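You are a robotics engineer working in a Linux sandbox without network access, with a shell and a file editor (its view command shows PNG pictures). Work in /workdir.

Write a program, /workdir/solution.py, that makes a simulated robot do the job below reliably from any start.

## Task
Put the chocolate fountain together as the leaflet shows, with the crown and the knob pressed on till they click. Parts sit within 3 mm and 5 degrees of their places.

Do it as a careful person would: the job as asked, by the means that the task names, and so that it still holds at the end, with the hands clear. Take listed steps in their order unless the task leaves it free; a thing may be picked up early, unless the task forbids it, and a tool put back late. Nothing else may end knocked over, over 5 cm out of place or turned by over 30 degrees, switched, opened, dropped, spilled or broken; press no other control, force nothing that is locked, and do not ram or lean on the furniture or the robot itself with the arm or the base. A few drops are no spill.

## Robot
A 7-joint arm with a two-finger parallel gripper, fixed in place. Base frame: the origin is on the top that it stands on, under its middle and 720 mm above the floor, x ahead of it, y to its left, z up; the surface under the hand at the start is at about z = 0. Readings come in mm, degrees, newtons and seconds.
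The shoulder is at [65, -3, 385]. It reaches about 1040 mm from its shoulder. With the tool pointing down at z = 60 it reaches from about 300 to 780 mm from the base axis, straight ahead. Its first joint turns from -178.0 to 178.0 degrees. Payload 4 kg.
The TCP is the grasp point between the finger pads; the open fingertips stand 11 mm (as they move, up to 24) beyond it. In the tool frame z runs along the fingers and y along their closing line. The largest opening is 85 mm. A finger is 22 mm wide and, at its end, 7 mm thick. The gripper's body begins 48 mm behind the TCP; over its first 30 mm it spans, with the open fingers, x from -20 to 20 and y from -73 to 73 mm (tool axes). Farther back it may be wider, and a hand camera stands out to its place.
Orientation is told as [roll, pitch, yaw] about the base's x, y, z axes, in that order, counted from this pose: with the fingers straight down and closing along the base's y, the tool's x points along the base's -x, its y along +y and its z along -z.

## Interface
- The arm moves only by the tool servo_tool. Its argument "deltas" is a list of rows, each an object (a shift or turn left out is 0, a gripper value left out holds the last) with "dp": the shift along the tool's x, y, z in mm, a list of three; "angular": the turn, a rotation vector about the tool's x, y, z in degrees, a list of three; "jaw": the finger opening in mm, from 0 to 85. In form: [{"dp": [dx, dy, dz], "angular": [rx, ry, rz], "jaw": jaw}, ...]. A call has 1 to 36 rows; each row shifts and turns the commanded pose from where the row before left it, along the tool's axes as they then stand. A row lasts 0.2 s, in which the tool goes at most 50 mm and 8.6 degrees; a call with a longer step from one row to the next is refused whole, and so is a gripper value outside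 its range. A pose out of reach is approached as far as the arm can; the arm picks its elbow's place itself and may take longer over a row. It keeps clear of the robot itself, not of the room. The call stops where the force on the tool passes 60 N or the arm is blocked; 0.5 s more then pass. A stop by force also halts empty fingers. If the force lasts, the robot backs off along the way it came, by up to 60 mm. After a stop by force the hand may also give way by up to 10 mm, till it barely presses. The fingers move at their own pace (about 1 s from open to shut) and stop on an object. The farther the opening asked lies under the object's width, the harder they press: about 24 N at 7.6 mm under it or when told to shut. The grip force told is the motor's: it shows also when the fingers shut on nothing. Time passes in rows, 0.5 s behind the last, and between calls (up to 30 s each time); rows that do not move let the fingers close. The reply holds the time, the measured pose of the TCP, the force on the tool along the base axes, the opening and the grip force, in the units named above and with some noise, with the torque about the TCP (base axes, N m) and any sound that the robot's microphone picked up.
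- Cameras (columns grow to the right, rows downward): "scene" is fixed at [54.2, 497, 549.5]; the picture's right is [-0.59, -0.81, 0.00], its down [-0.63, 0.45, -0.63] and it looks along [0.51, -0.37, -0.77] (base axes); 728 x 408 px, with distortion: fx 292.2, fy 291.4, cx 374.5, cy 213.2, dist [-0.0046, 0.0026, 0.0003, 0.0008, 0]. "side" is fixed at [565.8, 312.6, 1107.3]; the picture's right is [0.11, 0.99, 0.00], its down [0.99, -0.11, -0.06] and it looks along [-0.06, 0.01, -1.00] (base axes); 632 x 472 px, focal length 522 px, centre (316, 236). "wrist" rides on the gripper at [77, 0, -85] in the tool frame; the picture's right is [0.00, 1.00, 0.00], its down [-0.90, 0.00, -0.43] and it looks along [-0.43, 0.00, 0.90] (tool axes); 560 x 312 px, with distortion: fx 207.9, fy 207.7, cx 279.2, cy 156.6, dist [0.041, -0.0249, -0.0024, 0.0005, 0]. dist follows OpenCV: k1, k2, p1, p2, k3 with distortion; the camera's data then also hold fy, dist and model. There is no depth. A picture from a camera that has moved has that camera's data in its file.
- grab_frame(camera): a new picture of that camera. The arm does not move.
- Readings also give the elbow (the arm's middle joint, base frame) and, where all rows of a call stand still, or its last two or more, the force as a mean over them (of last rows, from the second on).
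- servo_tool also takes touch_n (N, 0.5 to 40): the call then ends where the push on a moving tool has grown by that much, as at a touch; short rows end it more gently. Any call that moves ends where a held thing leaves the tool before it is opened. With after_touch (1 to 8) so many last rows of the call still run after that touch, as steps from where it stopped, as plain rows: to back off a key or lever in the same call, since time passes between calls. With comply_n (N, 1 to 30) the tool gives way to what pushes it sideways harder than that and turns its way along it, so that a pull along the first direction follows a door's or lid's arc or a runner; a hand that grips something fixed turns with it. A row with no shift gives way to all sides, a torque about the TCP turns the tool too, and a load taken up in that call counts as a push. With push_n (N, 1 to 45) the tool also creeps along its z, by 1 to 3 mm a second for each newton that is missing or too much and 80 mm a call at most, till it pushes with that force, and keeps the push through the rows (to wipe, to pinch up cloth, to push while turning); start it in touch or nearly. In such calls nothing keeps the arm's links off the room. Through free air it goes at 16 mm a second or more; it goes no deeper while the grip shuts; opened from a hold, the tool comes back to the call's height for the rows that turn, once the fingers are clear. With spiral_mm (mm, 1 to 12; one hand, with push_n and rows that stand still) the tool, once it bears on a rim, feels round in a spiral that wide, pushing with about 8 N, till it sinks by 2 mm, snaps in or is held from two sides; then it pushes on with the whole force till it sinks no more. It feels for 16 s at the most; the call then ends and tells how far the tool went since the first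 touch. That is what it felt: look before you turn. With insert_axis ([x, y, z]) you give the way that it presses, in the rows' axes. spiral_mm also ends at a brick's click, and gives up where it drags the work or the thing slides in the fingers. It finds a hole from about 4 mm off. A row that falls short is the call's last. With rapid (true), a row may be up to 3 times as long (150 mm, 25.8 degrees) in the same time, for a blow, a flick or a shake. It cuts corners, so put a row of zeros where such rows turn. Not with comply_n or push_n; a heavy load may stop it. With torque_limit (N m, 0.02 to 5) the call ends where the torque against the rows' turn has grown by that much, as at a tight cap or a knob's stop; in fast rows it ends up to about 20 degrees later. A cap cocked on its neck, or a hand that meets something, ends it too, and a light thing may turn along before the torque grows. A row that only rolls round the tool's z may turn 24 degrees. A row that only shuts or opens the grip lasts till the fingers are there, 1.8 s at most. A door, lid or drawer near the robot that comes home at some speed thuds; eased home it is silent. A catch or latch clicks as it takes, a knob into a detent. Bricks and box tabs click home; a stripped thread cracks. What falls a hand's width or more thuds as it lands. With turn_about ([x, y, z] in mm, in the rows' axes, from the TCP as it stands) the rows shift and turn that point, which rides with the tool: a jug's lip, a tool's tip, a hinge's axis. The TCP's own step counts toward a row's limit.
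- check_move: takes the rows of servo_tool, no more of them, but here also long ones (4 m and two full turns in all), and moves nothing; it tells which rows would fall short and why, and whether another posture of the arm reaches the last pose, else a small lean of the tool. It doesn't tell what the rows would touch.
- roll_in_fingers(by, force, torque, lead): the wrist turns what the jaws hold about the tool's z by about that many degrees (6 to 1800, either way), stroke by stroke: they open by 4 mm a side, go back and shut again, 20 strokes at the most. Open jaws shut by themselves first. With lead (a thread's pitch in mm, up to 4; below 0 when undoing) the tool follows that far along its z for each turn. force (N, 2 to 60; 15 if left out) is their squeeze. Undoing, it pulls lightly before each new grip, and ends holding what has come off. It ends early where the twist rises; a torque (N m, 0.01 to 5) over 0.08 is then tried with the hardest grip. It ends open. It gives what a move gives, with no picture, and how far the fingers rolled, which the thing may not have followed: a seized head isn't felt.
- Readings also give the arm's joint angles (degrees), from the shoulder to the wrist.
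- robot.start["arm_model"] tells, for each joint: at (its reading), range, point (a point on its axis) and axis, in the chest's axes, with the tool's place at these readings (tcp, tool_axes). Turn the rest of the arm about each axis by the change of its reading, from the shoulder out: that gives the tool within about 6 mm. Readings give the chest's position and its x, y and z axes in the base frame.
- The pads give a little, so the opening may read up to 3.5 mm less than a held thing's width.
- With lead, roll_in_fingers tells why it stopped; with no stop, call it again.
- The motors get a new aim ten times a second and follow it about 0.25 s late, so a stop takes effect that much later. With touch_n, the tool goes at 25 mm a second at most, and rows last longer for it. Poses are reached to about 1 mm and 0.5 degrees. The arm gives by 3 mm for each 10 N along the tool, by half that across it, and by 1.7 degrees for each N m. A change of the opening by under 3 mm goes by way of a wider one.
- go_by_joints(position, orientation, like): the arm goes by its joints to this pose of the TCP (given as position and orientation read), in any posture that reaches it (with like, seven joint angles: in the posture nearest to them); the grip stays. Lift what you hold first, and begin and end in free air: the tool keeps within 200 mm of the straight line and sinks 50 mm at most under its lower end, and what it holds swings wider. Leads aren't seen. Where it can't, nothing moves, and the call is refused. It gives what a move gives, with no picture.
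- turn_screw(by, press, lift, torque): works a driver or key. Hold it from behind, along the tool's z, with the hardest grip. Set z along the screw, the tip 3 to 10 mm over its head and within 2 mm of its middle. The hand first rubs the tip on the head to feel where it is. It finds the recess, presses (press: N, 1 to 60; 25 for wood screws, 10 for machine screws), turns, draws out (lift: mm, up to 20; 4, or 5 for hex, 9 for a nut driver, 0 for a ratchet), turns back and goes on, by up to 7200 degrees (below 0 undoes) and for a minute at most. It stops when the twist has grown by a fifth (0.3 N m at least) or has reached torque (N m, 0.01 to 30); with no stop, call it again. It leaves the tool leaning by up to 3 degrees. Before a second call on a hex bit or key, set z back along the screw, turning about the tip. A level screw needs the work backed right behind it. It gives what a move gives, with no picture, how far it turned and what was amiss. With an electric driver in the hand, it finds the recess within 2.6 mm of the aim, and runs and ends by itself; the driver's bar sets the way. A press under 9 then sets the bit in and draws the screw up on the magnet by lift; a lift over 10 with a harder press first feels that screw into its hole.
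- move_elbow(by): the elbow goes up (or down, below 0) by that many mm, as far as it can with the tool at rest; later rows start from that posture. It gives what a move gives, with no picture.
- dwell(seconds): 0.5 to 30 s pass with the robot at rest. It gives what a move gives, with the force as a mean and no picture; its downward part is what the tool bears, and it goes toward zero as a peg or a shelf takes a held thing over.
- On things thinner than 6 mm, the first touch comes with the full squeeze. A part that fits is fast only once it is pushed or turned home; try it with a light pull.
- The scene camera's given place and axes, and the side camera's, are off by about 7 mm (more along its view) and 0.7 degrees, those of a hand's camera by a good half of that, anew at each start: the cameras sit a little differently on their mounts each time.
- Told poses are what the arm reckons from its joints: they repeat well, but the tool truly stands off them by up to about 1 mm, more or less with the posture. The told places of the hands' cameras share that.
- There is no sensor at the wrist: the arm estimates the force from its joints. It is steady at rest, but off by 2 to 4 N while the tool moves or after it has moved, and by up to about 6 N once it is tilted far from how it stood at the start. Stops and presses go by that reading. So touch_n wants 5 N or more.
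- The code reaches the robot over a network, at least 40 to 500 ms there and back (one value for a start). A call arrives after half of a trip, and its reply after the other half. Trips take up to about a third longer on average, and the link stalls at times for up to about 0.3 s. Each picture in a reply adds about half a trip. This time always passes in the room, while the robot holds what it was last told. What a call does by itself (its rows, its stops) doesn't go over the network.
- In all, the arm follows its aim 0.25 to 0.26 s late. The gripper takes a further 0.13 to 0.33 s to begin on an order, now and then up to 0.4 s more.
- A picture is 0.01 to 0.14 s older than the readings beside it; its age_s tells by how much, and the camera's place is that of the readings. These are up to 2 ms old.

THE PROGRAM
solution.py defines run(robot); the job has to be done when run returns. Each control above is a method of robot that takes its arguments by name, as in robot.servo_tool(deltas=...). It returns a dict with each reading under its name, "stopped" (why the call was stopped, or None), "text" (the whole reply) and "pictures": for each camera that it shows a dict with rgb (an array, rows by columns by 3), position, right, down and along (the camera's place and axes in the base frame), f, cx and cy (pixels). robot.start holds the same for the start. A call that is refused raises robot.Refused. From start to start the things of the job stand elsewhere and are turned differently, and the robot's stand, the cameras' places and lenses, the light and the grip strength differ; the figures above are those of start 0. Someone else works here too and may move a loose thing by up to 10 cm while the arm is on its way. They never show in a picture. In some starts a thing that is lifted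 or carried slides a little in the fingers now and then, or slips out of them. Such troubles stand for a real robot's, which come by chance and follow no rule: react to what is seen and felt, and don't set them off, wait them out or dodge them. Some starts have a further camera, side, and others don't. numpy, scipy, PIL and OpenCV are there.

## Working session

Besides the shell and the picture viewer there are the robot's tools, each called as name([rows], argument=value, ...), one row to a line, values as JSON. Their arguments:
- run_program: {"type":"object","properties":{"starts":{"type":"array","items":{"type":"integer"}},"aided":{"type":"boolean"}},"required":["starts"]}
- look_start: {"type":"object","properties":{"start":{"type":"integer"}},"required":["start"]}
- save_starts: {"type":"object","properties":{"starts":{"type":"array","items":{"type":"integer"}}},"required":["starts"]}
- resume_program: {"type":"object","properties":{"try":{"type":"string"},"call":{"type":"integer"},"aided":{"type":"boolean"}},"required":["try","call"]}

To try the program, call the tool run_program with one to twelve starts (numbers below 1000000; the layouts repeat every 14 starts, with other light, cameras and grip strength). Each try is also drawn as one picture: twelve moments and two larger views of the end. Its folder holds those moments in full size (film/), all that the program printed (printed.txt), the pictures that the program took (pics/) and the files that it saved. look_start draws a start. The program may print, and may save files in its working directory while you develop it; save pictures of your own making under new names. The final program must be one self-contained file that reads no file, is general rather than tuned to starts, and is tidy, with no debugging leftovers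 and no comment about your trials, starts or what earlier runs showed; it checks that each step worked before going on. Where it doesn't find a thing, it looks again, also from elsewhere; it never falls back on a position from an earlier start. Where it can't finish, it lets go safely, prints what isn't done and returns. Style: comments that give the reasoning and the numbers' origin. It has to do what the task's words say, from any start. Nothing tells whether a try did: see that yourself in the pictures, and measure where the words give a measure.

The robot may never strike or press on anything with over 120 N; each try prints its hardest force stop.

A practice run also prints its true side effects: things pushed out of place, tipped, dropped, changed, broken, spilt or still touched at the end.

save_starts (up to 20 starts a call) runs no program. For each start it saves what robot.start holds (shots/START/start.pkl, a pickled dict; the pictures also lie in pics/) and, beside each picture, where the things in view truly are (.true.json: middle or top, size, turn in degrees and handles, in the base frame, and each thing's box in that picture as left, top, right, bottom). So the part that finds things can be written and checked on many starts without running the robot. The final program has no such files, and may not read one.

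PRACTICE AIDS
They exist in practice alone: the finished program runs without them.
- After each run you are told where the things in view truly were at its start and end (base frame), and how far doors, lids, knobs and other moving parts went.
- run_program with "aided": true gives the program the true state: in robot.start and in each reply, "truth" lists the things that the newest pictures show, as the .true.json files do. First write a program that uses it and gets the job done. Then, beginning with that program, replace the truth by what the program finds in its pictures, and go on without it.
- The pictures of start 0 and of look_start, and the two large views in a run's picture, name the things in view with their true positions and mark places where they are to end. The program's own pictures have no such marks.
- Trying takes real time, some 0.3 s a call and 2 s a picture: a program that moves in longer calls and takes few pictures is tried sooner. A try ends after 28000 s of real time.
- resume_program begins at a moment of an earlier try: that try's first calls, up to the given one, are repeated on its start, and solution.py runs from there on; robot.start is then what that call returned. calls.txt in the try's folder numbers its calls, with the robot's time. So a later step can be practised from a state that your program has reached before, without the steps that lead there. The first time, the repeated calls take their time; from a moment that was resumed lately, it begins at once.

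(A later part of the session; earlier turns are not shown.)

```bash
cd /workdir && sed -n 1,560p solution.py
```

```text
"""Put the chocolate fountain together in the leaflet's order: basin, auger, tower, four tiers, crown, knob.

Only the wrist camera is used, since the fits have about a millimetre of play and the fixed cameras are 7 mm off.
All parts are round, so each is found by laying its outline over the edges in the pictures.

1. Survey the table from above, and learn from the parts how the camera sits on the hand.
2. For each part: look again just before taking it, carry it to the fountain, measure it in the fingers against
   the part that it goes on, and lower it till the force rises.
3. Check it: by the height at which it came to rest, by a picture after letting go, and for crown and knob by
   the click. After a mishap, find the fountain and the part anew and try again.

Lengths are in mm, angles in degrees, forces in N; places are in the base frame unless said otherwise.
"""
from dataclasses import dataclass

import cv2
import numpy as np
from scipy.spatial.transform import Rotation

# ---------------------------------------------------------------------- geometry

UP = np.array([0.0, 0.0, 1.0])


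class Pose:
    """A place p and the axes R (as columns) of a frame."""

    def __init__(self, p, R=np.eye(3)):
        self.p, self.R = np.array(p, float), np.array(R, float)

    def __call__(self, points):
        return np.asarray(points, float) @ self.R.T + self.p

    def __mul__(self, other):
        return Pose(self(other.p), self.R @ other.R)

    def inverse(self):
        return Pose(-self.p @ self.R, self.R.T)

    def shifted(self, by):
        return Pose(self.p + by, self.R)

    def turned(self, by, about=None):
        """Turned by a rotation vector (outer axes) about a point, or about its own place."""
        about = self.p if about is None else about
        return Pose(about + turn(by) @ (self.p - about), turn(by) @ self.R)

    @property
    def axis(self):
        return self.R[:, 2]


def turn(vector):
    return Rotation.from_rotvec(np.array(vector, float), degrees=True).as_matrix()


def turn_from(a, b):
    """The turn (rotation vector) that brings the axes a onto b."""
    return Rotation.from_matrix(b @ a.T).as_rotvec(degrees=True)


def turn_between(a, b):
    """The shortest turn (rotation vector) that brings the unit vector a onto b."""
    normal = np.cross(a, b)
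    return normal * angle_between(a, b) / max(np.linalg.norm(normal), 1e-9)


def angle_between(a, b):
    return np.degrees(np.arctan2(np.linalg.norm(np.cross(a, b)), a @ b))


def tilt_of(pose):
    return angle_between(pose.axis, UP)


def heading(azimuth):
    return np.array([np.cos(np.radians(azimuth)), np.sin(np.radians(azimuth)), 0.0])


def azimuth_of(vector):
    return np.degrees(np.arctan2(vector[1], vector[0]))


def wrap(angle, period=360):
    return (angle + period / 2) % period - period / 2


def flat_distance(a, b):
    return np.linalg.norm((np.asarray(a) - b)[..., :2], axis=-1)


# ---------------------------------------------------------------------- the hand's build

def hand(azimuth, lean=0):
    """Tool axes with the camera's side toward the azimuth; a lean swings the fingers out under the camera."""
    return turn(UP * azimuth) @ turn([0, -lean, 0]) @ np.diag([1.0, -1.0, -1.0])


def fingertip(width):
    """How far the fingertips stand beyond the TCP: they swing on 57 mm links, from 11 (open) to 24."""
    return 24 - 57 + np.sqrt(57 ** 2 - (width / 2 - 6) ** 2)


def finger_blocks(width):
    """Corners (tool frame) of blocks that enclose the fingers and the palm, as they show in the wrist camera."""
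    y, z = width / 2, fingertip(width)
    outlines = [(11, [(y, z), (y + 7.5, z), (y + 14, z - 38), (y, z - 38)]),
                (19.5, [(y + 1, z - 42), (y + 10, z - 37), (y + 20, z - 48), (22, -80), (6, -74)]),
                (13, [(y + 2, z - 38), (y + 14, z - 38), (y + 32, z - 48), (70, -85), (20, -85)]),
                (30, [(0, -63), (30, -63), (30, -90), (0, -90)])]
    return [np.array([(a * half, side * y, z) for y, z in outline for a in (-1, 1)])
            for half, outline in outlines for side in (-1, 1)]


def box_points(x, y, z):
    """A box filled with points at most 14 mm apart, which is less than the room that is kept round them."""
    steps = [np.linspace(a, b, int((b - a) / 14) + 2) for a, b in (x, y, z)]
    return np.stack(np.meshgrid(*steps), -1).reshape(-1, 3)


# From the robot's description and its arm model.
SHOULDER = np.array([62.0, 0.0, 385.0])
WRIST = 310.0  # from the TCP back to the wrist joint
CAMERA = Pose([77, 0, -85], np.array([[0, 1, 0], [-0.903, 0, -0.43], [-0.43, 0, 0.903]]).T)
# What lies behind the fingers (tool frame), measured in pictures of the hand.
HAND_BODY = np.concatenate([box_points((-20, 20), (-73, 73), (-95, -35)),      # knuckles
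                            box_points((-45, 45), (-45, 45), (-330, -78)),     # body and wrist
                            box_points((38, 98), (-30, 30), (-125, -84)),      # camera
                            box_points((38, 85), (-50, 50), (-180, -125)),     # the box behind the camera
                            box_points((-62, -38), (-30, 30), (-135, -85))])   # the box opposite


# ---------------------------------------------------------------------- the parts' shapes

class Shape:
    """A part that is round about its z axis, with the origin in the middle of its underside.

    section: (radius, height) corners of its cut, which hides what lies behind it.
    rings: (radius, height) of the circles that show as edges.
    sides: pairs of such corners; the cone between them shows as a silhouette.
    """

    def __init__(self, section, rings, sides=()):
        self.section = np.array(section, float)
        self.section[:, 1] += 1e-3 * np.arange(len(section))  # so that no face is exactly flat
        self.rings, self.sides = rings, sides
        self.radius, self.height = np.max(section, axis=0)
        self.middle = UP * self.height / 2
        cut = [np.linspace(a, b, int(np.hypot(*(b - a)) / 14) + 2) for a, b in zip(self.section, self.section[1:])]
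        self.skin = np.array([r * heading(a) + z * UP for r, z in np.concatenate(cut) for a in range(0, 360, 30)])

    def tilts(self, angle):
        """That much tilt about x and y as a doubt; less for tall parts, whose ends it would move far."""
        return np.array([angle, angle, 0]) / np.sqrt(max(self.height / 40, 1))

    def distance(self, points):
        """About how far the nearest of these points (own frame) is from the part, with its hollows filled."""
        r, z = self.section.T
        beyond = np.maximum(np.hypot(points[:, :1], points[:, 1:2]) - r, points[:, 2:] - z)
        return np.maximum(beyond, -points[:, 2:]).min()

    def hides(self, points, eye):
        """Which points (own frame) lie behind the part: each ray to the eye is cut with each cone."""
        ray = eye - points
        ray /= np.linalg.norm(ray, axis=1, keepdims=True)
        (r0, z0), (r1, z1) = self.section[:-1].T, self.section[1:].T
        slope = (r1 - r0) / (z1 - z0)
        at, grow = r0 + slope * (points[:, 2:] - z0), slope * ray[:, 2:]
        a = np.sum(ray[:, :2] ** 2, 1)[:, None] - grow ** 2
        b = np.sum(ray[:, :2] * points[:, :2], 1)[:, None] - at * grow
        c = np.sum(points[:, :2] ** 2, 1)[:, None] - at ** 2
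        hidden = np.zeros(len(points), bool)
        with np.errstate(all='ignore'):
            for sign in (-1, 1):
                t = (-b + sign * np.sqrt(b * b - a * c)) / a
                along = (points[:, 2:] + t * ray[:, 2:] - z0) / (z1 - z0)
                hidden |= np.any((t > 1.5) & (along >= 0) & (along <= 1), axis=1)  # not by the face it lies on
        return hidden

    def edges(self, eye):
        """Points on the edges as seen from the eye (own frame), their directions, and which edge each is on."""
        spacing = np.linalg.norm(eye - self.middle) / 70  # about 3 pixels
        points, tangents = [], []
        for r, z in self.rings:
            a = np.linspace(0, 2 * np.pi, int(np.clip(2 * np.pi * r / spacing, 16, 90)), endpoint=False)
            points.append(np.c_[r * np.cos(a), r * np.sin(a), z + 0 * a])
            tangents.append(np.c_[-np.sin(a), np.cos(a), 0 * a])
        for (r0, z0), (r1, z1) in self.sides:
            # The rays graze the cone where its radius, continued to the eye's height, is the eye's foot.
            graze = (r0 + (r1 - r0) * (eye[2] - z0) / (z1 - z0)) / max(np.hypot(eye[0], eye[1]), 1e-6)
            line = np.zeros((0, 6))
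            for sign in (-1, 1) if abs(graze) < 0.95 else ():
                out = heading(azimuth_of(eye) + sign * np.degrees(np.arccos(graze)))
                a, b = r0 * out + z0 * UP, r1 * out + z1 * UP
                seen = np.linalg.norm(np.cross(b - a, eye - a)) / np.linalg.norm(eye - a)
                s = np.linspace(0, 1, int(seen / spacing) + 3)[1:-1, None]
                line = np.r_[line, np.c_[a + s * (b - a), 0 * s + (b - a) / np.linalg.norm(b - a)]]
            points.append(line[:, :3])
            tangents.append(line[:, 3:])
        label = np.repeat(np.arange(len(points)), [len(p) for p in points])
        return np.concatenate(points), np.concatenate(tangents), label


class Base(Shape):
    """The motor housing, and the console that stands out from it along its x. The console's edges are labelled -1."""

    FRONT, SIDE, TOP, ROUND = 137.3, 35.5, 29.7, 8.0  # the console's faces, and the radius of its edges

    def distance(self, points):
        x, y, z = points.T
        return min(super().distance(points), np.max([-x, x - self.FRONT, abs(y) - self.SIDE, z - self.TOP], 0).min())

    def edges(self, eye):
        points, tangents, label = super().edges(eye)
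        x, y = self.FRONT - self.ROUND, self.SIDE - self.ROUND
        for z, up in ((self.TOP - self.ROUND, UP), (self.ROUND, -UP)):
            for a, b, out in (((78, y, z), (x, y, z), heading(90)), ((78, -y, z), (x, -y, z), heading(-90)),
                              ((x, -y, z), (x, y, z), heading(0))):
                a, b = np.array(a), np.array(b)
                normal = np.cross(b - a, eye - a)
                normal *= np.sign(normal @ out) / np.linalg.norm(normal)
                if normal @ up > 0:  # the rays graze this edge's rounding
                    s = np.linspace(0.05, 0.95, 20)[:, None]
                    points = np.r_[points, a + s * (b - a) + self.ROUND * normal]
                    tangents = np.r_[tangents, 0 * s + (b - a) / np.linalg.norm(b - a)]
                    label = np.r_[label, np.full(len(s), -1)]
        return points, tangents, label


class Changing(Shape):
    """A shape that shows as another one to an eye between two angles from its axis."""

    def __init__(self, *outline, angles, other):
        super().__init__(*outline)
        self.angles, self.other = angles, other

    def as_seen_from(self, eye):
        low, high = self.angles
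        return self.other if low < angle_between(eye - self.middle, UP) <= high else super()

    def hides(self, points, eye):
        return self.as_seen_from(eye).hides(points, eye)

    def edges(self, eye):
        return self.as_seen_from(eye).edges(eye)


TABLE = -0.7  # the table's top, as the arm reckons heights
BOARD = 8.0   # the top of the drying boards


def tier(rim, collar):
    """A dome of that outer radius under a collar of that outer radius. From below it is a bowl."""
    bore = collar - 3.45
    outside = [(rim, 0), (rim - 1.5, 3), (0.4 * collar + 0.6 * rim, 11), (collar, 16), (collar, 25), (bore, 25)]
    bowl = Shape([*outside, (bore, 13.5)], [(rim, 0), (rim - 2.1, 0), (collar - 0.3, 13.5), (bore + 0.3, 13.5)])
    return Changing([(bore, 0), *outside, (bore, 16)], [(rim, -0.3), (rim - 0.9, 3.4), (collar, 25), (bore, 25)],
                    angles=(100, 180), other=bowl)


# Seen from an end, the auger's thin flights merge into a cylinder; from the side, this core shows between them.
# Only the bare rod and the socket tell where it lies lengthwise, so their sides are counted three times.
AUGER_CORE = Shape([(0, 0), (9, 0), (9, 17), (5, 17), (5, 165.5), (0, 165.5)], [(4.3, 165.6), (8.8, 0)],
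                   [((5.1, 22), (5.1, 134))] + 3 * [((5.1, 134), (5.1, 165)), ((9.1, 0), (9.1, 16))])

# The parts of the kit: overall sizes as they are, details measured in close pictures.
SHAPES = {
    'base': Base([(74, 0), (74, 6), (71, 8), (67, 53), (66, 59), (7.7, 59), (7.7, 70), (4, 71), (4, 85), (0, 85)],
                 [(66.05, 59), (67.1, 53.6)]),
    'basin': Shape([(8, 0), (62, 0), (76, 12), (86.5, 35.8), (83.2, 35.8), (74, 14), (60, 4), (13, 4), (13, 11),
                    (8, 11), (8, 0)],
                   [(86.5, 35.8), (83.1, 35.9), (7.8, 11.4)]),
    'auger': Changing([(0, 0), (8.5, 0), (8.5, 16), (11, 18), (11, 128), (5, 130), (5, 165.5), (0, 165.5)],
                      [(4.3, 165.6), (8.8, 0)],
                      [((5.1, 136), (5.1, 165)), ((12, 20), (12, 126)), ((9, 0), (9, 14))],
                      angles=(50, 130), other=AUGER_CORE),
    'tower': Shape([(13.5, 0), (27, 0), (27, 49), (24.5, 51), (24.5, 77), (22, 79), (22, 105), (19.5, 107),
                    (19.5, 133), (17, 135), (16.55, 164.8), (13.45, 164.8), (13.5, 0)],
                   [(16.55, 164.8), (13.45, 164.8), (19.3, 133.5), (21.85, 105.5), (24.4, 77.5), (27.1, 48.8),
                    (27, -0.3)],
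                   [((16.9, 135), (16.9, 165)), ((19.4, 107), (19.4, 133)), ((21.9, 79), (21.9, 105)),
                    ((24.4, 51), (24.4, 77)), ((26.9, 0), (26.9, 49))]),
    'largest tier': tier(62, 27.9),
    'large tier': tier(53, 25.4),
    'small tier': tier(44, 22.9),
    'smallest tier': tier(35, 20.4),
    'crown': Shape([(17.5, 0), (20, 0), (20, 12), (26.8, 23.8), (24.3, 24), (15.8, 13), (13.5, 13), (13.5, 8),
                    (17.5, 8), (17.5, 0)],
                   [(26.8, 23.7), (24.25, 24.1), (15.8, 13.1), (13.45, 13), (20.25, 0)],
                   [((20.1, 0), (20.1, 12))]),
    'knob': Shape([(0, 0), (12.8, 0), (12.8, 12), (11.3, 19.3), (0, 19.3)],
                  [(11.3, 19.3), (12.7, 0)],
                  [((12.8, 0), (12.8, 12))]),
}


# ---------------------------------------------------------------------- finding shapes in pictures

class Picture:
    """One picture of the wrist camera; `mount` is that camera's error on the hand (3 shifts, 3 turns)."""

    def __init__(self, data, tool, width, mount):
        self.tool, self.width = tool, width
        u, _, vt = np.linalg.svd(np.array([data['right'], data['down'], data['along']], float).T)
        self.told = Pose(data['position'], u @ vt)
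        self.focal = np.array([data['f'], data.get('fy', data['f'])])
        self.centre = np.array([data['cx'], data['cy']])
        self.dist = np.array(data.get('dist', np.zeros(5)), float)
        rgb = cv2.GaussianBlur(data['rgb'].astype(np.float32), (0, 0), 0.6)
        self.rgb = rgb / np.median(rgb)  # so that bright and dim rooms look alike
        # Steel fades into the boards in brightness but not in colour, so colour counts threefold for edges.
        grey = self.rgb.mean(2, keepdims=True)
        self.tone = grey + 3 * (self.rgb - grey)
        # Each pixel's edge, as a vector at twice the edge's angle (so that its sign doesn't count).
        gx, gy = (cv2.Sobel(self.tone, -1, *order) / 8 for order in ((1, 0), (0, 1)))
        power = np.sum(gx * gx + gy * gy, 2) + (0.05 * (self.rgb.mean(2) + 0.3)) ** 2  # 5 % a pixel is mere grain
        ridges = np.dstack([np.sum(gx * gx - gy * gy, 2), np.sum(2 * gx * gy, 2)]) / power[..., None]
        self.ridges = cv2.GaussianBlur(ridges, (0, 0), 0.7)
        self.set_mount(mount)

    def set_mount(self, mount):
        """Correct the camera's place, and mark the pixels that are free of the fingers."""
        self.camera = self.told * Pose(mount[:3], turn(mount[3:]))
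        self.free = np.zeros(self.rgb.shape[:2], np.uint8)
        self.free[4:-4, 4:-4] = 1
        for block in finger_blocks(self.width):
            hull = cv2.convexHull(self.project(self.tool(block), distort=False).astype(np.int32))
            cv2.fillConvexPoly(self.free, hull, 0)
        self.free = cv2.erode(self.free, np.ones((4, 4), np.uint8))

    def project(self, points, camera=None, distort=True):
        q = (camera or self.camera).inverse()(points)
        xy = q[..., :2] / np.maximum(q[..., 2:], 1.0)
        if distort:
            k1, k2, p1, p2, k3 = self.dist
            x, y = xy[..., 0], xy[..., 1]
            r2 = np.minimum(x * x + y * y, 2.6)  # the lens model holds only out to the picture's corners
            gain = 1 + r2 * (k1 + r2 * (k2 + r2 * k3))
            near = r2 < 2.6
            xy = np.stack([x * gain + near * (2 * p1 * x * y + p2 * (r2 + 2 * x * x)),
                           y * gain + near * (2 * p2 * x * y + p1 * (r2 + 2 * y * y))], -1)
        return np.clip(xy * self.focal + self.centre, -3000, 3000)

    @staticmethod
    def sample(layer, uv, mode=cv2.INTER_LINEAR):
        uv = np.asarray(uv, np.float32)
        rows = uv.reshape(len(uv), -1, 2)
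        return cv2.remap(layer, rows, None, mode).reshape(uv.shape[:-1] + layer.shape[2:])

    def shows(self, uv):
        return self.sample(self.free, uv, cv2.INTER_NEAREST) > 0


class Trace:
    """A part's visible edge points in one picture, and the picture's edges within `reach` pixels of each."""

    STEP = 0.5  # pixels

    def __init__(self, shape, pose, picture, reach, others=()):
        self.picture = picture
        points, tangents, label = shape.edges(pose.inverse()(picture.camera.p))
        uv = picture.project(pose(points))
        along = picture.project(pose(points + 0.1 * tangents)) - uv
        seen = ~shape.hides(points, pose.inverse()(picture.camera.p))
        whole = max(seen.sum(), 1)
        seen &= picture.shows(uv)
        for body, at in others:
            seen &= ~body.hides(at.inverse()(pose(points)), at.inverse()(picture.camera.p))
        self.share = seen.sum() / whole
        along = along[seen] / np.maximum(np.linalg.norm(along[seen], axis=1, keepdims=True), 1e-9)
        self.points, self.label, self.uv = points[seen], label[seen], uv[seen]
        self.normal = along[:, ::-1] * [1, -1]
        self.offsets = np.arange(-np.ceil(reach) - 2, np.ceil(reach) + 2.1, self.STEP)
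        self.strength = np.zeros((len(self.uv), len(self.offsets)))
        if len(self.uv):
            grid = (self.uv[:, None, None] + self.offsets[:, None, None] * self.normal[:, None, None]
                    + np.array([-1.5, 0, 1.5])[:, None] * along[:, None, None])
            tone = picture.sample(picture.tone, grid, cv2.INTER_CUBIC)
            across = np.linalg.norm(np.gradient(tone.mean(2), self.STEP, axis=1), axis=2)
            lengthwise = np.linalg.norm(tone[:, :, 2] - tone[:, :, 0], axis=2) / 3
            self.strength = across * picture.shows(grid[:, :, 1])
            grain = 0.035 * (tone.mean((2, 3)) + 0.3)
            # An edge counts as far as it stands out from the grain and runs the right way.
            self.merit = self.strength ** 2 / (self.strength ** 2 + (3 * lengthwise) ** 2 + grain ** 2)
            self.peak = np.zeros_like(self.strength, bool)
            s = self.strength
            self.peak[:, 1:-1] = (s[:, 1:-1] > s[:, :-2]) & (s[:, 1:-1] >= s[:, 2:]) & (s[:, :-2] * s[:, 2:] > 0)
        else:
            self.merit, self.peak = self.strength, self.strength > 0

    def shift(self, pose, camera=None):
        """How far (pixels) each point lies along its normal when the part has this pose."""
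        return np.sum((self.picture.project(pose(self.points), camera) - self.uv) * self.normal, 1)

    def match(self, shift, spread):
        """For each point the best edge near its shifted place: the edge's offset and its merit."""
        score = self.peak * self.merit * np.exp(-0.5 * ((self.offsets - shift[:, None]) / spread) ** 2)
        rows, k = np.arange(len(score)), np.clip(score.argmax(1), 1, len(self.offsets) - 2)
        # A parabola through the peak and its neighbours places the edge between the samples.
        a, b, c = (self.strength[rows, k + d] for d in (-1, 0, 1))
        fine = np.clip(0.5 * (c - a) / np.maximum(2 * b - a - c, 1e-9), -0.5, 0.5)
        return self.offsets[k] + fine * self.STEP, self.merit[rows, k] * (score[rows, k] > 0.003)


def freedom(shift, tilt=(0, 0, 0), axes=np.eye(3)):
    """The ways a pose may be off, as rows of shift and turn, each one standard deviation."""
    rows = np.diag([*shift, *tilt]).astype(float) @ np.kron(np.eye(2), axes.T)
    return rows[np.any(rows != 0, axis=1)]


EDGE_NOISE = 0.8  # pixels; more than a single edge scatters, because neighbouring points err alike


class Fit:
    """The pose near a guess at which a shape's edges lie on the edges of the pictures.

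    ways: how far off the guess may be (see freedom). others: shapes and poses of what may hide the part.
    Of the result, quality is the share of the visible outline that lies on an edge, count the number of its
    points, and share how much of the outline the best picture shows.
    """

    def __init__(self, shape, guess, pictures, ways, others=(), pivot=None):
        pivot = guess.p if pivot is None else pivot

        def place(q):
            return guess.turned(q @ ways[:, 3:], pivot).shifted(q @ ways[:, :3])

        def trace(q, reach):
            """The traces at these parameters, and how many pixels each parameter moves each of their points."""
            traces = [Trace(shape, place(q), picture, reach, others) for picture in pictures]
            traces = [t for t in traces if len(t.uv) >= 5]
            nudged = [place(q + d) for d in np.eye(len(q)) * 0.02]
            return traces, [np.stack([t.shift(pose) for pose in nudged], 1) / 0.02 for t in traces]

        q = np.zeros(len(ways))
        self.pose, self.quality, self.count, self.share, self.traces = guess, 0.0, 0, 0.0, []
        traces, slopes = trace(q, 0)
        if not traces:
            return
        # Reflections make false edges, so the pose is first sought among random tries, in narrowing rounds.
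        spread = max(np.percentile(np.linalg.norm(s, axis=1), 80) for s in slopes)
        tries = np.random.default_rng(0).normal(size=(min(60 * 3 ** (len(q) - 1), 2000), len(q)))
        tries[0], scale = 0, 1.0
        while scale * spread > 0.6:  # pixels
            traces, slopes = trace(q, min(2.5 * scale * spread + 1, 30))
            score = -np.sum((q + scale * tries) ** 2, 1)
            for t, slope in zip(traces, slopes):
                width = max(0.2 * scale * spread, 0.7)
                blur = np.exp(-0.5 * ((t.offsets - t.offsets[:, None]) / width) ** 2)
                merit = np.max((t.merit * t.peak)[:, :, None] * blur, axis=1)
                k = np.rint((scale * tries @ slope.T - t.offsets[0]) / t.STEP).astype(int)
                score += merit[np.arange(len(merit)), np.clip(k, 0, len(t.offsets) - 1)].sum(1)
            q, scale = q + scale * tries[score.argmax()], scale * 0.45
        # Then by least squares on the nearest edges, with less and less weight for those that stay off.
        for tolerance in (1.2, 0.8, 0.6, 0.5):
            traces, slopes = trace(q, 2)
            normal, pull = np.eye(len(q)), -q
            for t, slope in zip(traces, slopes):
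                offset, merit = t.match(np.zeros(len(slope)), 1.5 * tolerance)
                weight = merit / (1 + (offset / tolerance) ** 2) ** 2 / EDGE_NOISE ** 2
                normal, pull = normal + slope.T * weight @ slope, pull + slope.T @ (weight * offset)
            q = q + np.linalg.solve(normal, pull)
        self.pose = place(q)
        self.traces, _ = trace(q, 2)
        if self.traces:
            offset, merit = np.concatenate([t.match(np.zeros(len(t.uv)), 0.8) for t in self.traces], 1)
            self.quality, self.count = np.mean(merit * np.exp(-0.5 * (offset / 0.7) ** 2)), len(merit)
            self.share = max(t.share for t in self.traces)

    def weakest(self):
        """The quality among the edges that run one way, for the worst way. A table's edge fits one way only."""
        ways = np.array([heading(a)[:2] for a in range(0, 180, 30)]).T
        hits, weights = 0, 1
        for t in self.traces:
            offset, merit = t.match(np.zeros(len(t.uv)), 0.8)
            weight = (t.normal @ ways) ** 8
            hits, weights = hits + (merit * np.exp(-0.5 * (offset / 0.7) ** 2)) @ weight, weights + weight.sum(0)
        return np.min(hits / weights)


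def scan(shape, rest, pictures, low, high, slack=0):
    """Likely poses, best first, of a shape that lies like `rest` anywhere in the rectangle from low to high.

    Every 2 mm the outline is laid over each picture's edges. It is worked out afresh only for each 40 mm tile.
    slack: by how many such steps the pictures may disagree.
    """
    tiles = np.ceil((np.array(high) - low) / 40).astype(int).clip(1)
    within = np.stack(np.meshgrid(*[np.arange(-19, 20, 2)] * 2, indexing='ij'), -1)
    total, weight = np.zeros(tiles * 20), np.zeros(tiles * 20)
    for picture in pictures:
        score, share = np.zeros(total.shape, np.float32), np.zeros(total.shape, np.float32)
        for i, j in np.ndindex(*tiles):
            pose = rest.shifted([low[0] + 40 * i + 20, low[1] + 40 * j + 20, 0])
            ray = pose(shape.middle) - picture.camera.p
            if np.linalg.norm(ray) > 520 or angle_between(ray, picture.camera.axis) > 55:  # too small, or out of view
                continue
            eye = pose.inverse()(picture.camera.p)
            points, tangents, label = shape.edges(eye)
            keep = np.flatnonzero((label >= 0) & ~shape.hides(points, eye))
            keep = keep[::len(keep) // 70 + 1]
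            points = pose(points[keep])
            uv = picture.project(points)
            du, dv = (picture.project(points + 0.1 * tangents[keep] @ pose.R.T) - uv).T
            wanted = np.c_[dv * dv - du * du, -2 * du * dv] / np.maximum(du * du + dv * dv, 1e-12)[:, None]
            slope = np.stack([picture.project(points + d) - picture.project(points - d) for d in np.eye(3)[:2]]) / 2
            uv = uv + np.tensordot(within, slope, 1)
            seen = picture.shows(uv)
            tile = np.s_[20 * i:20 * i + 20, 20 * j:20 * j + 20]
            score[tile] = np.mean(np.sum(picture.sample(picture.ridges, uv) * wanted, -1) * seen, -1)
            share[tile] = seen.mean(-1)
        total += cv2.dilate(score, np.ones((slack + 1, slack + 1), np.uint8))
        weight += share
    score = cv2.GaussianBlur(total / (weight + 0.4), (0, 0), 0.3 * slack + 0.3)
    peaks = np.argwhere((score == cv2.dilate(score, np.ones((9, 9), np.uint8))) & (score > 0.05))
    peaks = peaks[np.argsort(-score[tuple(peaks.T)])]
    return [(score[i, j], rest.shifted([low[0] + 2 * i + 1, low[1] + 2 * j + 1, 0])) for i, j in peaks]


def calibrate(sightings, pictures, mount):
    """The camera's error on the hand, such that each part stands at one place in all pictures of it.

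    sightings: for each part its shape and its pose; they are given back with the poses corrected.
    """
    traces = []
    for k, (shape, pose) in enumerate(sightings):
        for picture in pictures:
            fit = Fit(shape, pose, [picture], freedom((4, 4, 3)))
            if fit.quality > 0.42 and fit.share > 0.6:  # only clear views: a false one would bend the result
                traces.append((k, fit.traces[0]))
    poses = [pose for _, pose in sightings]
    matches = [t.match(np.zeros(len(t.uv)), 0.8) for _, t in traces]
    size = 6 + 2 * len(poses)
    # The robot's description has the camera off by some 4 mm (more along its view) and 0.4 degrees.
    prior = np.r_[1 / np.array([4, 4, 5, 0.4, 0.4, 0.4]) ** 2, np.full(size - 6, 1e-3)]
    for tolerance in (8, 4, 2, 1, 0.7, 0.7):  # pixels
        normal, pull = np.diag(prior), -prior * np.r_[mount, np.zeros(size - 6)]
        for (k, t), (offset, merit) in zip(traces, matches):
            camera = t.picture.told * Pose(mount[:3], turn(mount[3:]))
            shift = t.shift(poses[k], camera)
            slope = np.zeros((len(shift), size))
            for i, d in enumerate(np.eye(6) * 0.01):
                slope[:, i] = (t.shift(poses[k], camera * Pose(d[:3], turn(d[3:]))) - shift) / 0.01
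            for i, d in enumerate(np.eye(3)[:2] * 0.01):
                slope[:, 6 + 2 * k + i] = (t.shift(poses[k].shifted(d), camera) - shift) / 0.01
            weight = merit / (1 + ((offset - shift) / tolerance) ** 2) ** 2 / EDGE_NOISE ** 2
            normal, pull = normal + slope.T * weight @ slope, pull + slope.T @ (weight * (offset - shift))
        step = np.linalg.solve(normal, pull)
        mount = mount + step[:6]
        poses = [pose.shifted([*d, 0]) for pose, d in zip(poses, step[6:].reshape(-1, 2))]
    return mount, [(shape, pose) for (shape, _), pose in zip(sightings, poses)]


def brightness(shape, pose, picture, heights):
    """How much whiter a part is at these heights than what lies round it: the ratio in their darkest colour."""
    eye = pose.inverse()(picture.camera.p)
    across = np.cross(UP, eye) / max(np.hypot(eye[0], eye[1]), 1e-6)
    middle = heights[:, None] * UP
    levels = []
    for offsets in (np.array([-2, 0, 2]), np.array([-1, 1]) * (shape.radius + 6)):
        uv = picture.project(pose(middle[:, None] + offsets[:, None] * across)).reshape(-1, 2)
```

```bash
cd /workdir && sed -n 560,1060p solution.py
```

```text
        uv = picture.project(pose(middle[:, None] + offsets[:, None] * across)).reshape(-1, 2)
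        levels.append(picture.sample(picture.rgb, uv)[picture.shows(uv)].min(1))
    return np.percentile(levels[0], 25) / np.median(levels[1]) if min(map(len, levels)) > 3 else 0.0


def darkness(shape, pose, picture):
    """How light a part is in its brightest colour, as a share of the picture's usual level."""
    uv = picture.project(pose(shape.skin[~shape.hides(shape.skin, pose.inverse()(picture.camera.p))]))
    levels = picture.sample(picture.rgb, uv)[picture.shows(uv)].max(1)
    return np.median(levels) if len(levels) > 3 else 1.0


def hue_spread(shape, pose, picture):
    """How much the hue (the logarithm of red over blue) changes along a part's axis; 1 if most of it is hidden."""
    uv = picture.project(pose(np.linspace(0.05, 0.95, 24)[:, None] * shape.height * UP))
    red, _, blue = picture.sample(picture.rgb, uv)[picture.shows(uv)].T + 0.05
    return np.ptp(np.percentile(np.log(red / blue), (10, 90))) if len(red) > 12 else 1.0


def board_turn(pictures, near):
    """The direction of the blue board's sides (-45 to 45), from its outline seen from above."""
    x, y = np.meshgrid(*[np.arange(-300, 300, 2.0)] * 2, indexing='ij')
    grid = near + np.stack([x, y, 0 * x], -1)
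    votes = np.zeros(grid.shape[:2])
    for picture in pictures:
        uv = picture.project(grid)
        red, green, blue = picture.sample(picture.rgb, uv).transpose(2, 0, 1)
        votes += picture.shows(uv) * np.where((blue > 1.4 * red) & (blue > 1.15 * green), 1, -1)
    mask = cv2.morphologyEx((votes > 0).astype(np.uint8), cv2.MORPH_OPEN, np.ones((5, 5), np.uint8))
    outlines, _ = cv2.findContours(mask, cv2.RETR_EXTERNAL, cv2.CHAIN_APPROX_NONE)
    if not outlines:
        return 0.0  # the auger's turn is then found by feel
    return wrap(-cv2.minAreaRect(max(outlines, key=cv2.contourArea))[2], 90)


def best_views(shape, pose, pictures):
    """The one or two pictures that show a part at that pose largest and most completely."""
    worth = [Trace(shape, pose, p, 0).share ** 2 / np.linalg.norm(pose.p - p.camera.p) for p in pictures]
    return [pictures[k] for k in np.argsort(worth)[::-1][:2] if worth[k] > 0.6 * max(worth) > 0]


def console_edges(base, pictures):
    """How much edge the pictures show along the outline of the console, for this pose of the base."""
    traces = [Trace(SHAPES['base'], base, picture, 4) for picture in pictures]
    return sum(np.sum((t.merit * t.peak)[t.label < 0].max(1, initial=0)) for t in traces)


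# ---------------------------------------------------------------------- the arm

class Trouble(Exception):
    """A step did not work out; the message says how."""


class Impasse(Trouble):
    """A trouble that a further try is unlikely to mend."""


class Arm:
    """Moves, grip and pictures. Each move is reckoned from the measured pose, so errors don't add up."""

    def __init__(self, robot):
        self.robot = robot
        self.mount = np.zeros(6)  # the camera's error on the hand: 3 shifts, 3 turns
        self.heard = ''           # the sounds since this was last cleared
        self.read(robot.start)
        self.axes = self.tool.R  # the commanded axes, in which the rows are given

    def read(self, reply):
        turned = Rotation.from_euler('xyz', reply['orientation'], degrees=True).as_matrix()
        self.tool = Pose(reply['position'], turned @ hand(180))
        self.width, self.stopped = reply['width'], reply.get('stopped')
        self.heard += str(reply.get('heard') or '')

    def rows(self, shift, spin, pace):
        """Rows for a straight move, eased in and out, and the commanded axes after them."""
        full = max(np.linalg.norm(shift) / pace, np.linalg.norm(spin) / min(pace, 8), 0.01)  # a row may turn by 8.6
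        shares = np.r_[0.4, np.ones(int(np.ceil(full - 0.8))), 0.4] if full > 1 else np.ones(1)
        rows, axes = [], self.axes
        for share in shares / shares.sum():
            rows.append({'dp': (share * shift @ axes).tolist(), 'angular': (share * spin @ axes).tolist()})
            axes = turn(share * spin) @ axes
        return rows, axes

    def step(self, shift, spin=np.zeros(3), pace=40, jaw=None, touch=None):
        """Move by a shift and a turn (base axes), at `pace` mm or degrees a row. Tells whether it got to the end."""
        rows, axes = self.rows(np.array(shift, float), spin, pace)
        if jaw is not None:
            rows[0]['jaw'] = jaw
        for first in range(0, len(rows), 36):  # the most that a call takes
            self.read(self.robot.servo_tool(deltas=rows[first:first + 36], **({'touch_n': touch} if touch else {})))
            if self.stopped:
                break
        self.axes = axes
        if np.linalg.norm(turn_from(axes, self.tool.R)) > 2.5:  # more than the arm gives: the turn was cut short
            self.axes = self.tool.R
        return not self.stopped

    def go(self, goal, **options):
        return self.step(goal.p - self.tool.p, turn_from(self.tool.R, goal.R), **options)

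    def reaches(self, poses):
        """Whether the arm can go through these poses in straight lines."""
        rows, last = [], self.tool
        for pose in poses:
            spin = turn_from(last.R, pose.R) @ last.R
            rows.append({'dp': last.inverse()(pose.p).tolist(), 'angular': spin.tolist()})
            last = pose
        return 'would fall short' not in self.robot.check_move(deltas=rows)

    def swing_to(self, goal):
        """Go there by the joints, into the posture with the elbow up and the wrist untwisted."""
        angles = Rotation.from_matrix(goal.R @ hand(180).T).as_euler('xyz', degrees=True)
        like = [azimuth_of(goal.p - SHOULDER), 25, 0, 100, 0, 45, 0]
        self.read(self.robot.go_by_joints(position=goal.p.tolist(), orientation=angles.tolist(), like=like))
        self.axes = self.tool.R if self.stopped else goal.R

    def grip(self, opening):
        self.read(self.robot.servo_tool(deltas=[{'jaw': opening}]))

    def look(self):
        return Picture(self.robot.grab_frame(camera='wrist')['pictures']['wrist'], self.tool, self.width, self.mount)


# ---------------------------------------------------------------------- what stands where

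@dataclass
class Step:
    """How one part is taken and put in its place. The lengths are measured on the parts."""
    width: float      # the opening that is read with the part in the fingers
    hold: float       # height of the fingertips above its underside: deep, so that a slide doesn't lose it
    lean: float       # of the hand; 45 keeps the palm off the tower that a ring passes down
    guide: str        # the part that shows where this one goes
    seat: float       # height of its underside above the table when it is home
    enters: float     # how far above that it first meets a tight place
    stations: tuple   # heights above the seat to look and correct at; the first is clear even after a long slide
    clicks: bool = False

    @property
    def within(self):
        """How far above its seat a part that is on may seem to be: well under the 9 mm or more of a miss."""
        return 4.5 if self.clicks else 6


# In the leaflet's order.
STEPS = {
    'basin': Step(25.9, 4.5, 0, 'base', 60, 25, (45,)),  # by its hub: pinched by the wall, it would sag
    'auger': Step(9.6, 140, 0, 'basin', 72, 13, (70, 24)),
    'tower': Step(33.9, 138, 0, 'basin', 64, 10, (215, 188, 150, 25)),
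    'largest tier': Step(55.0, 18, 45, 'tower', 100, 28, (140, 38)),
    'large tier': Step(50.4, 18, 45, 'tower', 128, 28, (112, 38)),
    'small tier': Step(45.2, 18, 45, 'tower', 156, 28, (84, 38)),
    'smallest tier': Step(40.3, 18, 45, 'tower', 184, 30, (70, 40)),
    'crown': Step(53.2, 5, 0, 'tower', 221, 9, (70, 24), clicks=True),
    'knob': Step(25.9, 4, -12, 'base', 30, 10, (90, 22), clicks=True),  # the hand leans away from the basin
}
SPINDLE = 112.0  # from the fountain's axis to the knob's
CLEAR = 265.0    # nothing on the table is higher than the leaflet
AREA = np.array([200.0, -240.0]), np.array([600.0, 860.0])  # the table between the leaflet and its far edge
WHITE = ('auger', 'knob')
TALL = ('tower', 'auger')
TIERS = [name for name in STEPS if 'tier' in name]
# The parts that can lie on their side: their tilt then, and the places (height, width) to take them by.
ON_ITS_SIDE = {'auger': (90, [(148, 10), (7, 21)]), 'tower': (94, [(92, 44), (120, 39), (25, 54)]),
               'crown': (74, [(12, 53)]), 'knob': (90, [(10, 26)])}
SEEN = 0.33      # the quality from which a fit counts: chance edges give up to 0.3, a part 0.45 and more
SURE = 0.38      # the same for the best of many places, since chance has more to choose from there
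CERTAIN = 0.55   # so far beyond chance that a search can end


def has_fallen_over(pose):
    return tilt_of(pose) > 50


def has_its_colour(name, pose, picture):
    """White and dark brown parts stand out from the table and the boards; steel mirrors any colour."""
    shape = SHAPES[name]
    if name == 'auger' and has_fallen_over(pose):  # the flights shade its core, which leaves socket and rod
        return brightness(shape, pose, picture, np.r_[3:14:3, 138:163:4]) > 1.3
    if name in WHITE:
        return brightness(shape, pose, picture, np.linspace(0.3, 1, 12) * shape.height) > 1.3
    # The crown has up to 0.75 of the usual level, the table and the boards 0.9 and more.
    return name != 'crown' or darkness(shape, pose, picture) < 0.85


def resting(name, ways):
    """For each way of lying (tilt, its direction, height of the lowest point) the pose over the origin."""
    shape = SHAPES[name]
    poses = [(Pose(np.zeros(3), turn(tilt * heading(a))), z) for tilt, a, z in ways]
    return [pose.shifted([*-pose(shape.middle)[:2], z - pose(shape.skin)[:, 2].min()]) for pose, z in poses]


def rests(name):
    """The ways in which a part may lie after a fall, in groups whose outlines are about equally easy to match."""
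    on_end = [(0, 0, z) for z in (3, 30, 65)]  # on the table or a board, on another part, in the basin
    on_end += [(tilt, a, 10) for tilt in (17, 34) for a in range(0, 360, 45)]  # leaning on something
    on_end += [(180, 0, 3)] * (name not in ('basin', 'auger'))
    if name not in ON_ITS_SIDE:
        return [on_end]
    return [on_end, [(ON_ITS_SIDE[name][0], a, 3) for a in range(0, 360, 4 if name in TALL else 20)]]


class Scene:
    """What stands where, and how that is read from pictures."""

    def __init__(self):
        self.base = None     # the fountain's axis on the table; its x points to the console
        self.built = []
        self.loose = {}      # where the parts that are still to be fitted were last seen
        self.held = None     # the name of the part in the fingers,
        self.in_hand = None  # and its pose in the tool frame

    @property
    def console(self):
        """The azimuth in which the console points."""
        return azimuth_of(self.base.R[:, 0])

    @property
    def missing(self):
        return [name for name in STEPS if name not in self.built]

    def home(self, name):
        """The pose that a part has in the finished fountain."""
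        if name == 'base':
            return self.base
        return self.base * Pose([SPINDLE if name == 'knob' else 0, 0, STEPS[name].seat])

    def is_home(self, name, pose):
        """Within the task's 3 mm and 5 degrees; from above, heights are seen only to about 3 mm more."""
        off = pose.p - self.home(name).p
        return np.hypot(*off[:2]) < 3 and abs(off[2]) < 6 and tilt_of(pose) < 5

    def is_in_basin(self, name):
        """Whether a loose part reaches in over the basin's floor, which is 60 mm in radius."""
        return flat_distance(self.loose[name](SHAPES[name].skin), self.base.p).min() < 60

    def things(self):
        fountain = ['base', *self.built] if self.base else []
        return {**{name: self.home(name) for name in fountain}, **self.loose}

    def neighbours(self, name, near, picture):
        """The shapes and poses of what may hide a part near that place."""
        things = {n: pose for n, pose in self.things().items() if flat_distance(pose.p, near) < 220}
        if self.held:
            things[self.held] = picture.tool * self.in_hand
        return [(SHAPES[n], pose) for n, pose in things.items() if n != name]

    def in_plain_view(self, name, picture):
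        pose = self.loose.get(name)
        return pose and Trace(SHAPES[name], pose, picture, 0, self.neighbours(name, pose.p, picture)).share > 0.8

    def fit(self, name, guess, pictures, ways, pivot=None):
        return Fit(SHAPES[name], guess, pictures, ways, self.neighbours(name, guess.p, pictures[-1]), pivot)

    def sight(self, name, guess, pictures, spread=3):
        """The best fit of a loose part near the guess. Flat on a board or the table is likelier than askew."""
        shape = SHAPES[name]
        ways = freedom((spread, spread, 4), shape.tilts(spread), guess.R)
        fits = [(self.fit(name, guess, pictures, ways, guess(shape.middle)), 0)]
        if tilt_of(guess) < 15:
            fits += [(self.fit(name, Pose([*guess.p[:2], z]), pictures, freedom((spread, spread, 0.5))), bonus)
                     for z, bonus in ((BOARD, 0.1), (TABLE, 0.07))]
        return max(fits, key=lambda pair: pair[0].quality + pair[1])[0]

    def is_in_base(self, name, pose):
        """Whether a part's middle would be within the base, whose dark console may pass for one."""
        middle = pose([SHAPES[name].middle])
        return self.base and middle[0, 2] < 55 and SHAPES['base'].distance(self.base.inverse()(middle)) < 4

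    def merit(self, name, fit):
        """A fit's quality, less what speaks against it being that part."""
        shape = SHAPES[name]
        if fit.share < 0.3 or fit.pose(shape.skin)[:, 2].min() < TABLE - 5 or self.is_in_base(name, fit.pose):
            return 0.0
        # A standing auger may be seen against a glare as bright as it is, above all on the shaft, over the basin.
        on_shaft = self.built and np.linalg.norm(fit.pose.p - self.home(name).p) < 15
        by_outline = name == 'auger' and (on_shaft or (fit.quality > CERTAIN and tilt_of(fit.pose) < 5))
        if not (by_outline or any(has_its_colour(name, fit.pose, trace.picture) for trace in fit.traces)):
            return 0.0
        quality = min(fit.quality, 2 * fit.weakest()) if has_fallen_over(fit.pose) else fit.quality
        # Another part's rings may pass for this one's, so a pose within that part needs a better fit.
        middle = [fit.pose(shape.middle)]
        within = any(SHAPES[n].distance(other.inverse()(middle)) < 0 for n, other in self.loose.items() if n != name)
        return quality - 0.15 * within - 0.1 * (tilt_of(fit.pose) > 150)  # few falls end upside down

    def vacant(self, name, pose):
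        """Whether the part has room there. What is fitted already doesn't count against the base."""
        return all(flat_distance(pose.p, other.p) > SHAPES[name].radius + SHAPES[n].radius - 10
                   for n, other in self.things().items() if n != name and (name != 'base' or n in self.loose))

    def search(self, name, pictures):
        """Seek a part that stands upright, where no other part is known to stand. A doubtful find doesn't count."""
        if name == 'base':
            return self.search_base(pictures, AREA)
        shape = SHAPES[name]
        found = scan(shape, Pose(UP * BOARD), pictures, *AREA, slack=1)
        for pose in [pose for _, pose in found if self.vacant(name, pose)][:5]:
            views = best_views(shape, pose, pictures)
            fit = views and self.sight(name, pose, views)
            if fit and self.merit(name, fit) > SURE:
                self.loose[name] = fit.pose
                return True
        return False

    def is_worth_a_fit(self, name, pose, picture):
        # A lying tower's rings match any bundle of long edges. But it is evenly grey: its hue spreads by up to 0.2.
        if name == 'tower' and has_fallen_over(pose) and hue_spread(SHAPES[name], pose, picture) > 0.3:
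            return False
        return has_its_colour(name, pose, picture) and not self.is_in_base(name, pose)

    def leads(self, name, ways, pictures, area):
        """The likeliest poses at which single pictures show the part lying in one of these ways."""
        shape = SHAPES[name]
        most = 30 if len(ways) > 50 else 14  # the more ways there are, the more chance matches come first
        keep = 8 if name in (*WHITE, 'crown') else 3  # small outlines match much else, but their colour sorts that out
        found = [(score, pose, picture) for picture in pictures for rest in resting(name, ways)
                 for score, pose in scan(shape, rest, [picture], *area, slack=1)[:keep]]
        poses, tried = [], []
        for _, pose, picture in sorted(found, key=lambda lead: -lead[0]):
            middle = pose(shape.middle)
            rivals = sum(flat_distance(middle, other) < 20 for other in tried)
            if len(tried) < most and rivals < 5 and self.is_worth_a_fit(name, pose, picture):
                tried.append(middle)
                # One picture leaves the distance open: the part may be farther along the line of sight.
                ray = (middle - picture.camera.p) / np.linalg.norm(middle - picture.camera.p)
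                doubt = np.r_[freedom((1.5, 1.5, 12), axes=turn(turn_between(UP, ray))),
                              freedom((0, 0, 0), shape.tilts(7), pose.R)]
                poses.append(self.fit(name, pose, [picture], doubt, middle).pose)
        return poses

    def guesses(self, name, pictures, area):
        """Groups of poses that are worth a fit, the quickly found ones first."""
        if self.built:  # it may have fallen into its place, or part of the way
            yield [self.home(name).shifted(UP * z) for z in range(0, STEPS[name].stations[0], 10)]
        if self.built and name == 'auger':  # its socket may also catch on the shaft and hold it aslant
            slants = range(-18, 19, 6)
            yield [self.home(name).shifted(UP * 3).turned([x, y, 0]) for x in slants for y in slants]
        for ways in rests(name):
            yield self.leads(name, ways, pictures, area)
        if self.built and name in TALL:  # with one end on the basin's floor and the other over its rim
            ways = [(tilt, a, 66) for tilt in (72, 108) for a in range(0, 360, 4)]
            basin = np.clip([self.base.p[:2] - 80, self.base.p[:2] + 80], *area)
            if np.all(basin[0] < basin[1]):
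                yield self.leads(name, ways, pictures, basin)

    def candidates(self, name, pictures, area, guess=None):
        """Where a part may lie, also askew, on other parts or on the fountain: up to three merits and poses."""
        fits = [self.sight(name, guess, pictures)] if guess else []
        for count, group in enumerate(self.guesses(name, pictures, area)):
            fits += [self.sight(name, pose, pictures) for pose in group]
            if name in TALL and count and max((self.merit(name, fit) for fit in fits), default=0) > CERTAIN:
                break  # seeking them in all 90 directions takes long
        found = []
        for merit, fit in sorted(((self.merit(name, fit), fit) for fit in fits), key=lambda pair: -pair[0]):
            # Even a weak fit is worth a closer look, but each place only once.
            if merit > 0.22 and all(np.linalg.norm(fit.pose.p - pose.p) > 12 for _, pose in found):
                found.append((merit, fit.pose))
        return found[:3]

    def search_base(self, pictures, area):
        """Seek the fountain by its widest part that shows from above, then its console all round."""
        name = 'basin' if self.built else 'base'
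        shape, before = SHAPES[name], self.base
        rest = Pose(UP * (STEPS[name].seat + TABLE if self.built else TABLE))
        found = [pose for _, pose in scan(shape, rest, pictures, *area, slack=1) if self.vacant('base', pose)]
        for pose in found[:3]:
            views = best_views(shape, pose, pictures)
            self.base = Pose([*pose.p[:2], TABLE])
            if self.sight_fountain(name, views):
                tries = [self.base.turned(UP * a) for a in range(0, 360, 4)]
                self.base = max(tries, key=lambda base: console_edges(base, views))
                self.sight_fountain('base', views)
                return True
        self.base = before
        return False

    def sight_fountain(self, guide, pictures, spread=3):
        """Measure where the fountain stands by one of its parts; False if that isn't seen near its place."""
        guess = self.home(guide)
        fit = self.fit(guide, guess, pictures, freedom((spread, spread, 0.4), (0, 0, 2.5 * (guide == 'base'))))
        if fit.quality < SEEN or fit.count < 5:
            return False
        self.base = Pose([*fit.pose.p[:2], TABLE], fit.pose.R)
        return True

    def sight_at_home(self, name, picture):
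        return self.fit(name, self.home(name), [picture], freedom((1.2, 1.2, 1), (1, 1, 0)))

    def console_is_gone(self, pictures):
        """Whether enough of the console's place is in view to tell that it isn't there."""
        fit = self.fit('base', self.base, pictures, freedom((3, 3, 0.4), (0, 0, 2.5)))
        return fit.count >= 10 and (fit.quality < SEEN or flat_distance(fit.pose.p, self.base.p) > 5)

    def sight_held(self, picture, bumped=False):
        """Measure where the part sits in the fingers now: as it did, or slid down, or else turned in them too."""
        tool, name = picture.tool, self.held
        guess = tool * self.in_hand
        pivot = guess(UP * (STEPS[name].hold + 4))
        steady = freedom((1, 0.3, 1), (0.25, 1, 0), tool.R)  # the pads fix it along their closing line only
        # What more freedom gains by chance counts against it: much for white parts, which have few edges, and
        # little after a bump, which makes a turn likely.
        doubt = 0.15 if name in WHITE else 0.02 if bumped else 0.08
        slides = (7, 14, 21) if name in (*TALL, 'crown') else (7,)  # as far as there is something left to hold
        options = [(0, steady, doubt), (0, 4 * steady, 0)]
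        options += [(slide, np.r_[steady, freedom((0, 0, 4))], doubt - 0.05) for slide in slides]
        fits = [(self.fit(name, guess.shifted(-UP * slide), [picture], ways, pivot), bonus)
                for slide, ways, bonus in options]
        fit = max(fits, key=lambda pair: pair[0].quality + pair[1])[0]
        if fit.quality > SEEN:
            self.in_hand = tool.inverse() * fit.pose

    def crowding(self, tool, opening, but=None, load=np.zeros((0, 3))):
        """How far the hand and its load come within 15 mm of parts, leaflet and table, as a cost."""
        half = opening / 2
        sides = (half, half + 14), (-half - 14, -half)
        fingers = [box_points((-13, 13), side, (-40, fingertip(opening))) for side in sides]
        points = tool(np.concatenate([HAND_BODY, *fingers, load]))
        # The leaflet stands on the robot's left and leans back by 1 in 2. Its foot is at most 255 mm ahead, and
        # less if the part to be taken lies there. It is a wide card that tips easily, so it gets threefold room.
        lean = np.array([1, 0, 0.5])
        foot = min(255, (self.loose[but](SHAPES[but].skin) @ lean).min()) if but in self.loose else 255
        gap = np.max([0.9 * (points @ lean - foot), 150 - points[:, 1], points[:, 2] - CLEAR], 0).min()
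        gaps = [min(gap, gap / 3)]
        gaps += [tool(np.r_[HAND_BODY, load])[:, 2].min() - BOARD]
        gaps += [SHAPES[n].distance(pose.inverse()(points)) for n, pose in self.things().items() if n != but]
        return sum(max(15 - gap, 0) ** 2 + 20 * max(3 - gap, 0) for gap in gaps)


# ---------------------------------------------------------------------- poses of the hand

AZIMUTHS = range(-150, 210, 10)  # the turns of the hand about the vertical that are chosen from


def viewpoint(target, azimuth, lean, distance):
    """The tool pose at which the camera looks at the target from that distance."""
    R = hand(azimuth, lean)
    return Pose(target - R @ CAMERA(UP * distance), R)


@dataclass
class Way:
    """A way to take a part: the hand's azimuth and lean, and the height and width of the place that it grips."""
    azimuth: float
    lean: float
    hold: float
    width: float
    cost: float = 0
    past: tuple = ()  # for a part that is only picked up: the fingertips' place from its axis, in the tool's axes,
    roll: float = 0   # and the hand's turn about that axis

    def grip(self, part):
        """The tool pose that takes a part at that pose."""
        R = hand(self.azimuth, self.lean)
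        if self.past:
            R = turn(self.roll * part.axis) @ R
            return Pose(part(UP * self.hold) + R @ (self.past - UP * fingertip(self.width)), R)
        # A leaning hand takes the part with the lower corner of its pads, 7 mm from their middle.
        grip = Pose(UP * self.hold - R @ [-7 * (self.lean > 30), 0, fingertip(self.width)], R)
        return Pose(part.p, turn(turn_between(UP, part.axis))) * grip


def ways_to_take(name, pose):
    """The grips that a part is fitted with, and those that only pick it up after a fall or from a cramped place."""
    step, shape = STEPS[name], SHAPES[name]
    ways = [] if has_fallen_over(pose) else [Way(azimuth, step.lean, step.hold, step.width) for azimuth in AZIMUTHS]
    if name in TIERS and not ways:
        # It lies on its collar and is too wide for the fingers, so one goes into its hole, the other outside its rim.
        # The 22 mm wide finger stops short of the hole's side, and 4 mm above the table. A lean adds reach.
        inner = np.sqrt(shape.section[0, 0] ** 2 - 11 ** 2)
        return [Way(azimuth, lean, 21 - lean / 7, shape.radius - inner, lean, (0, side * (shape.radius + inner) / 2, 0))
                for azimuth in AZIMUTHS for lean in (0, 25) for side in (-1, 1)]
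    if name not in ON_ITS_SIDE or (name in TALL and ways):
        return ways
    # Across its axis, and as nearly from its top end as the table allows: then it can be turned upright. From the
    # other end it can only be brought into the open. Each side is an azimuth from the top, a lean and a cost.
    tops = [azimuth_of(pose.axis)] if 20 < tilt_of(pose) < 150 else AZIMUTHS
    sides = [(180, 45, 0), (0, -25, 10), (180, 20, 30), (0, 0, 30), (180, 0, 40),
             (180, -25, 150), (0, 25, 150), (0, 45, 200)]
    rolls = (0, -20, 20) if name == 'tower' else (0,)  # away from the basin; on thinner parts a finger meets the table
    _, places = ON_ITS_SIDE[name]
    detour = 600 if ways else 0  # the crowding of a hand that barely fits
    return ways + [Way(top + azimuth, lean, *place, detour + cost + 150 * rank + 5 * abs(roll), (0, 0, 2), roll)
                   for top in tops for rank, place in enumerate(places) for azimuth, lean, cost in sides
                   for roll in rolls]


def holding(in_hand, place, azimuth):
    """The tool pose that holds a part upright with its underside at that place."""
    R = hand(azimuth)
    R = turn(turn_between(R @ in_hand.axis, UP)) @ R
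    return Pose(place - R @ in_hand.p, R)


def backed_off(grip, by):
    """A grip's pose drawn back upward in the plane of the pads, so that they pass along the part."""
    way = UP - grip.R[:, 1] * grip.R[2, 1]
    return grip.shifted(by * way / np.linalg.norm(way))


def elbow_room(pose):
    """How near the wrist comes to the shoulder at this pose or on the way up from it."""
    x, y, z = pose(-UP * WRIST) - SHOULDER
```

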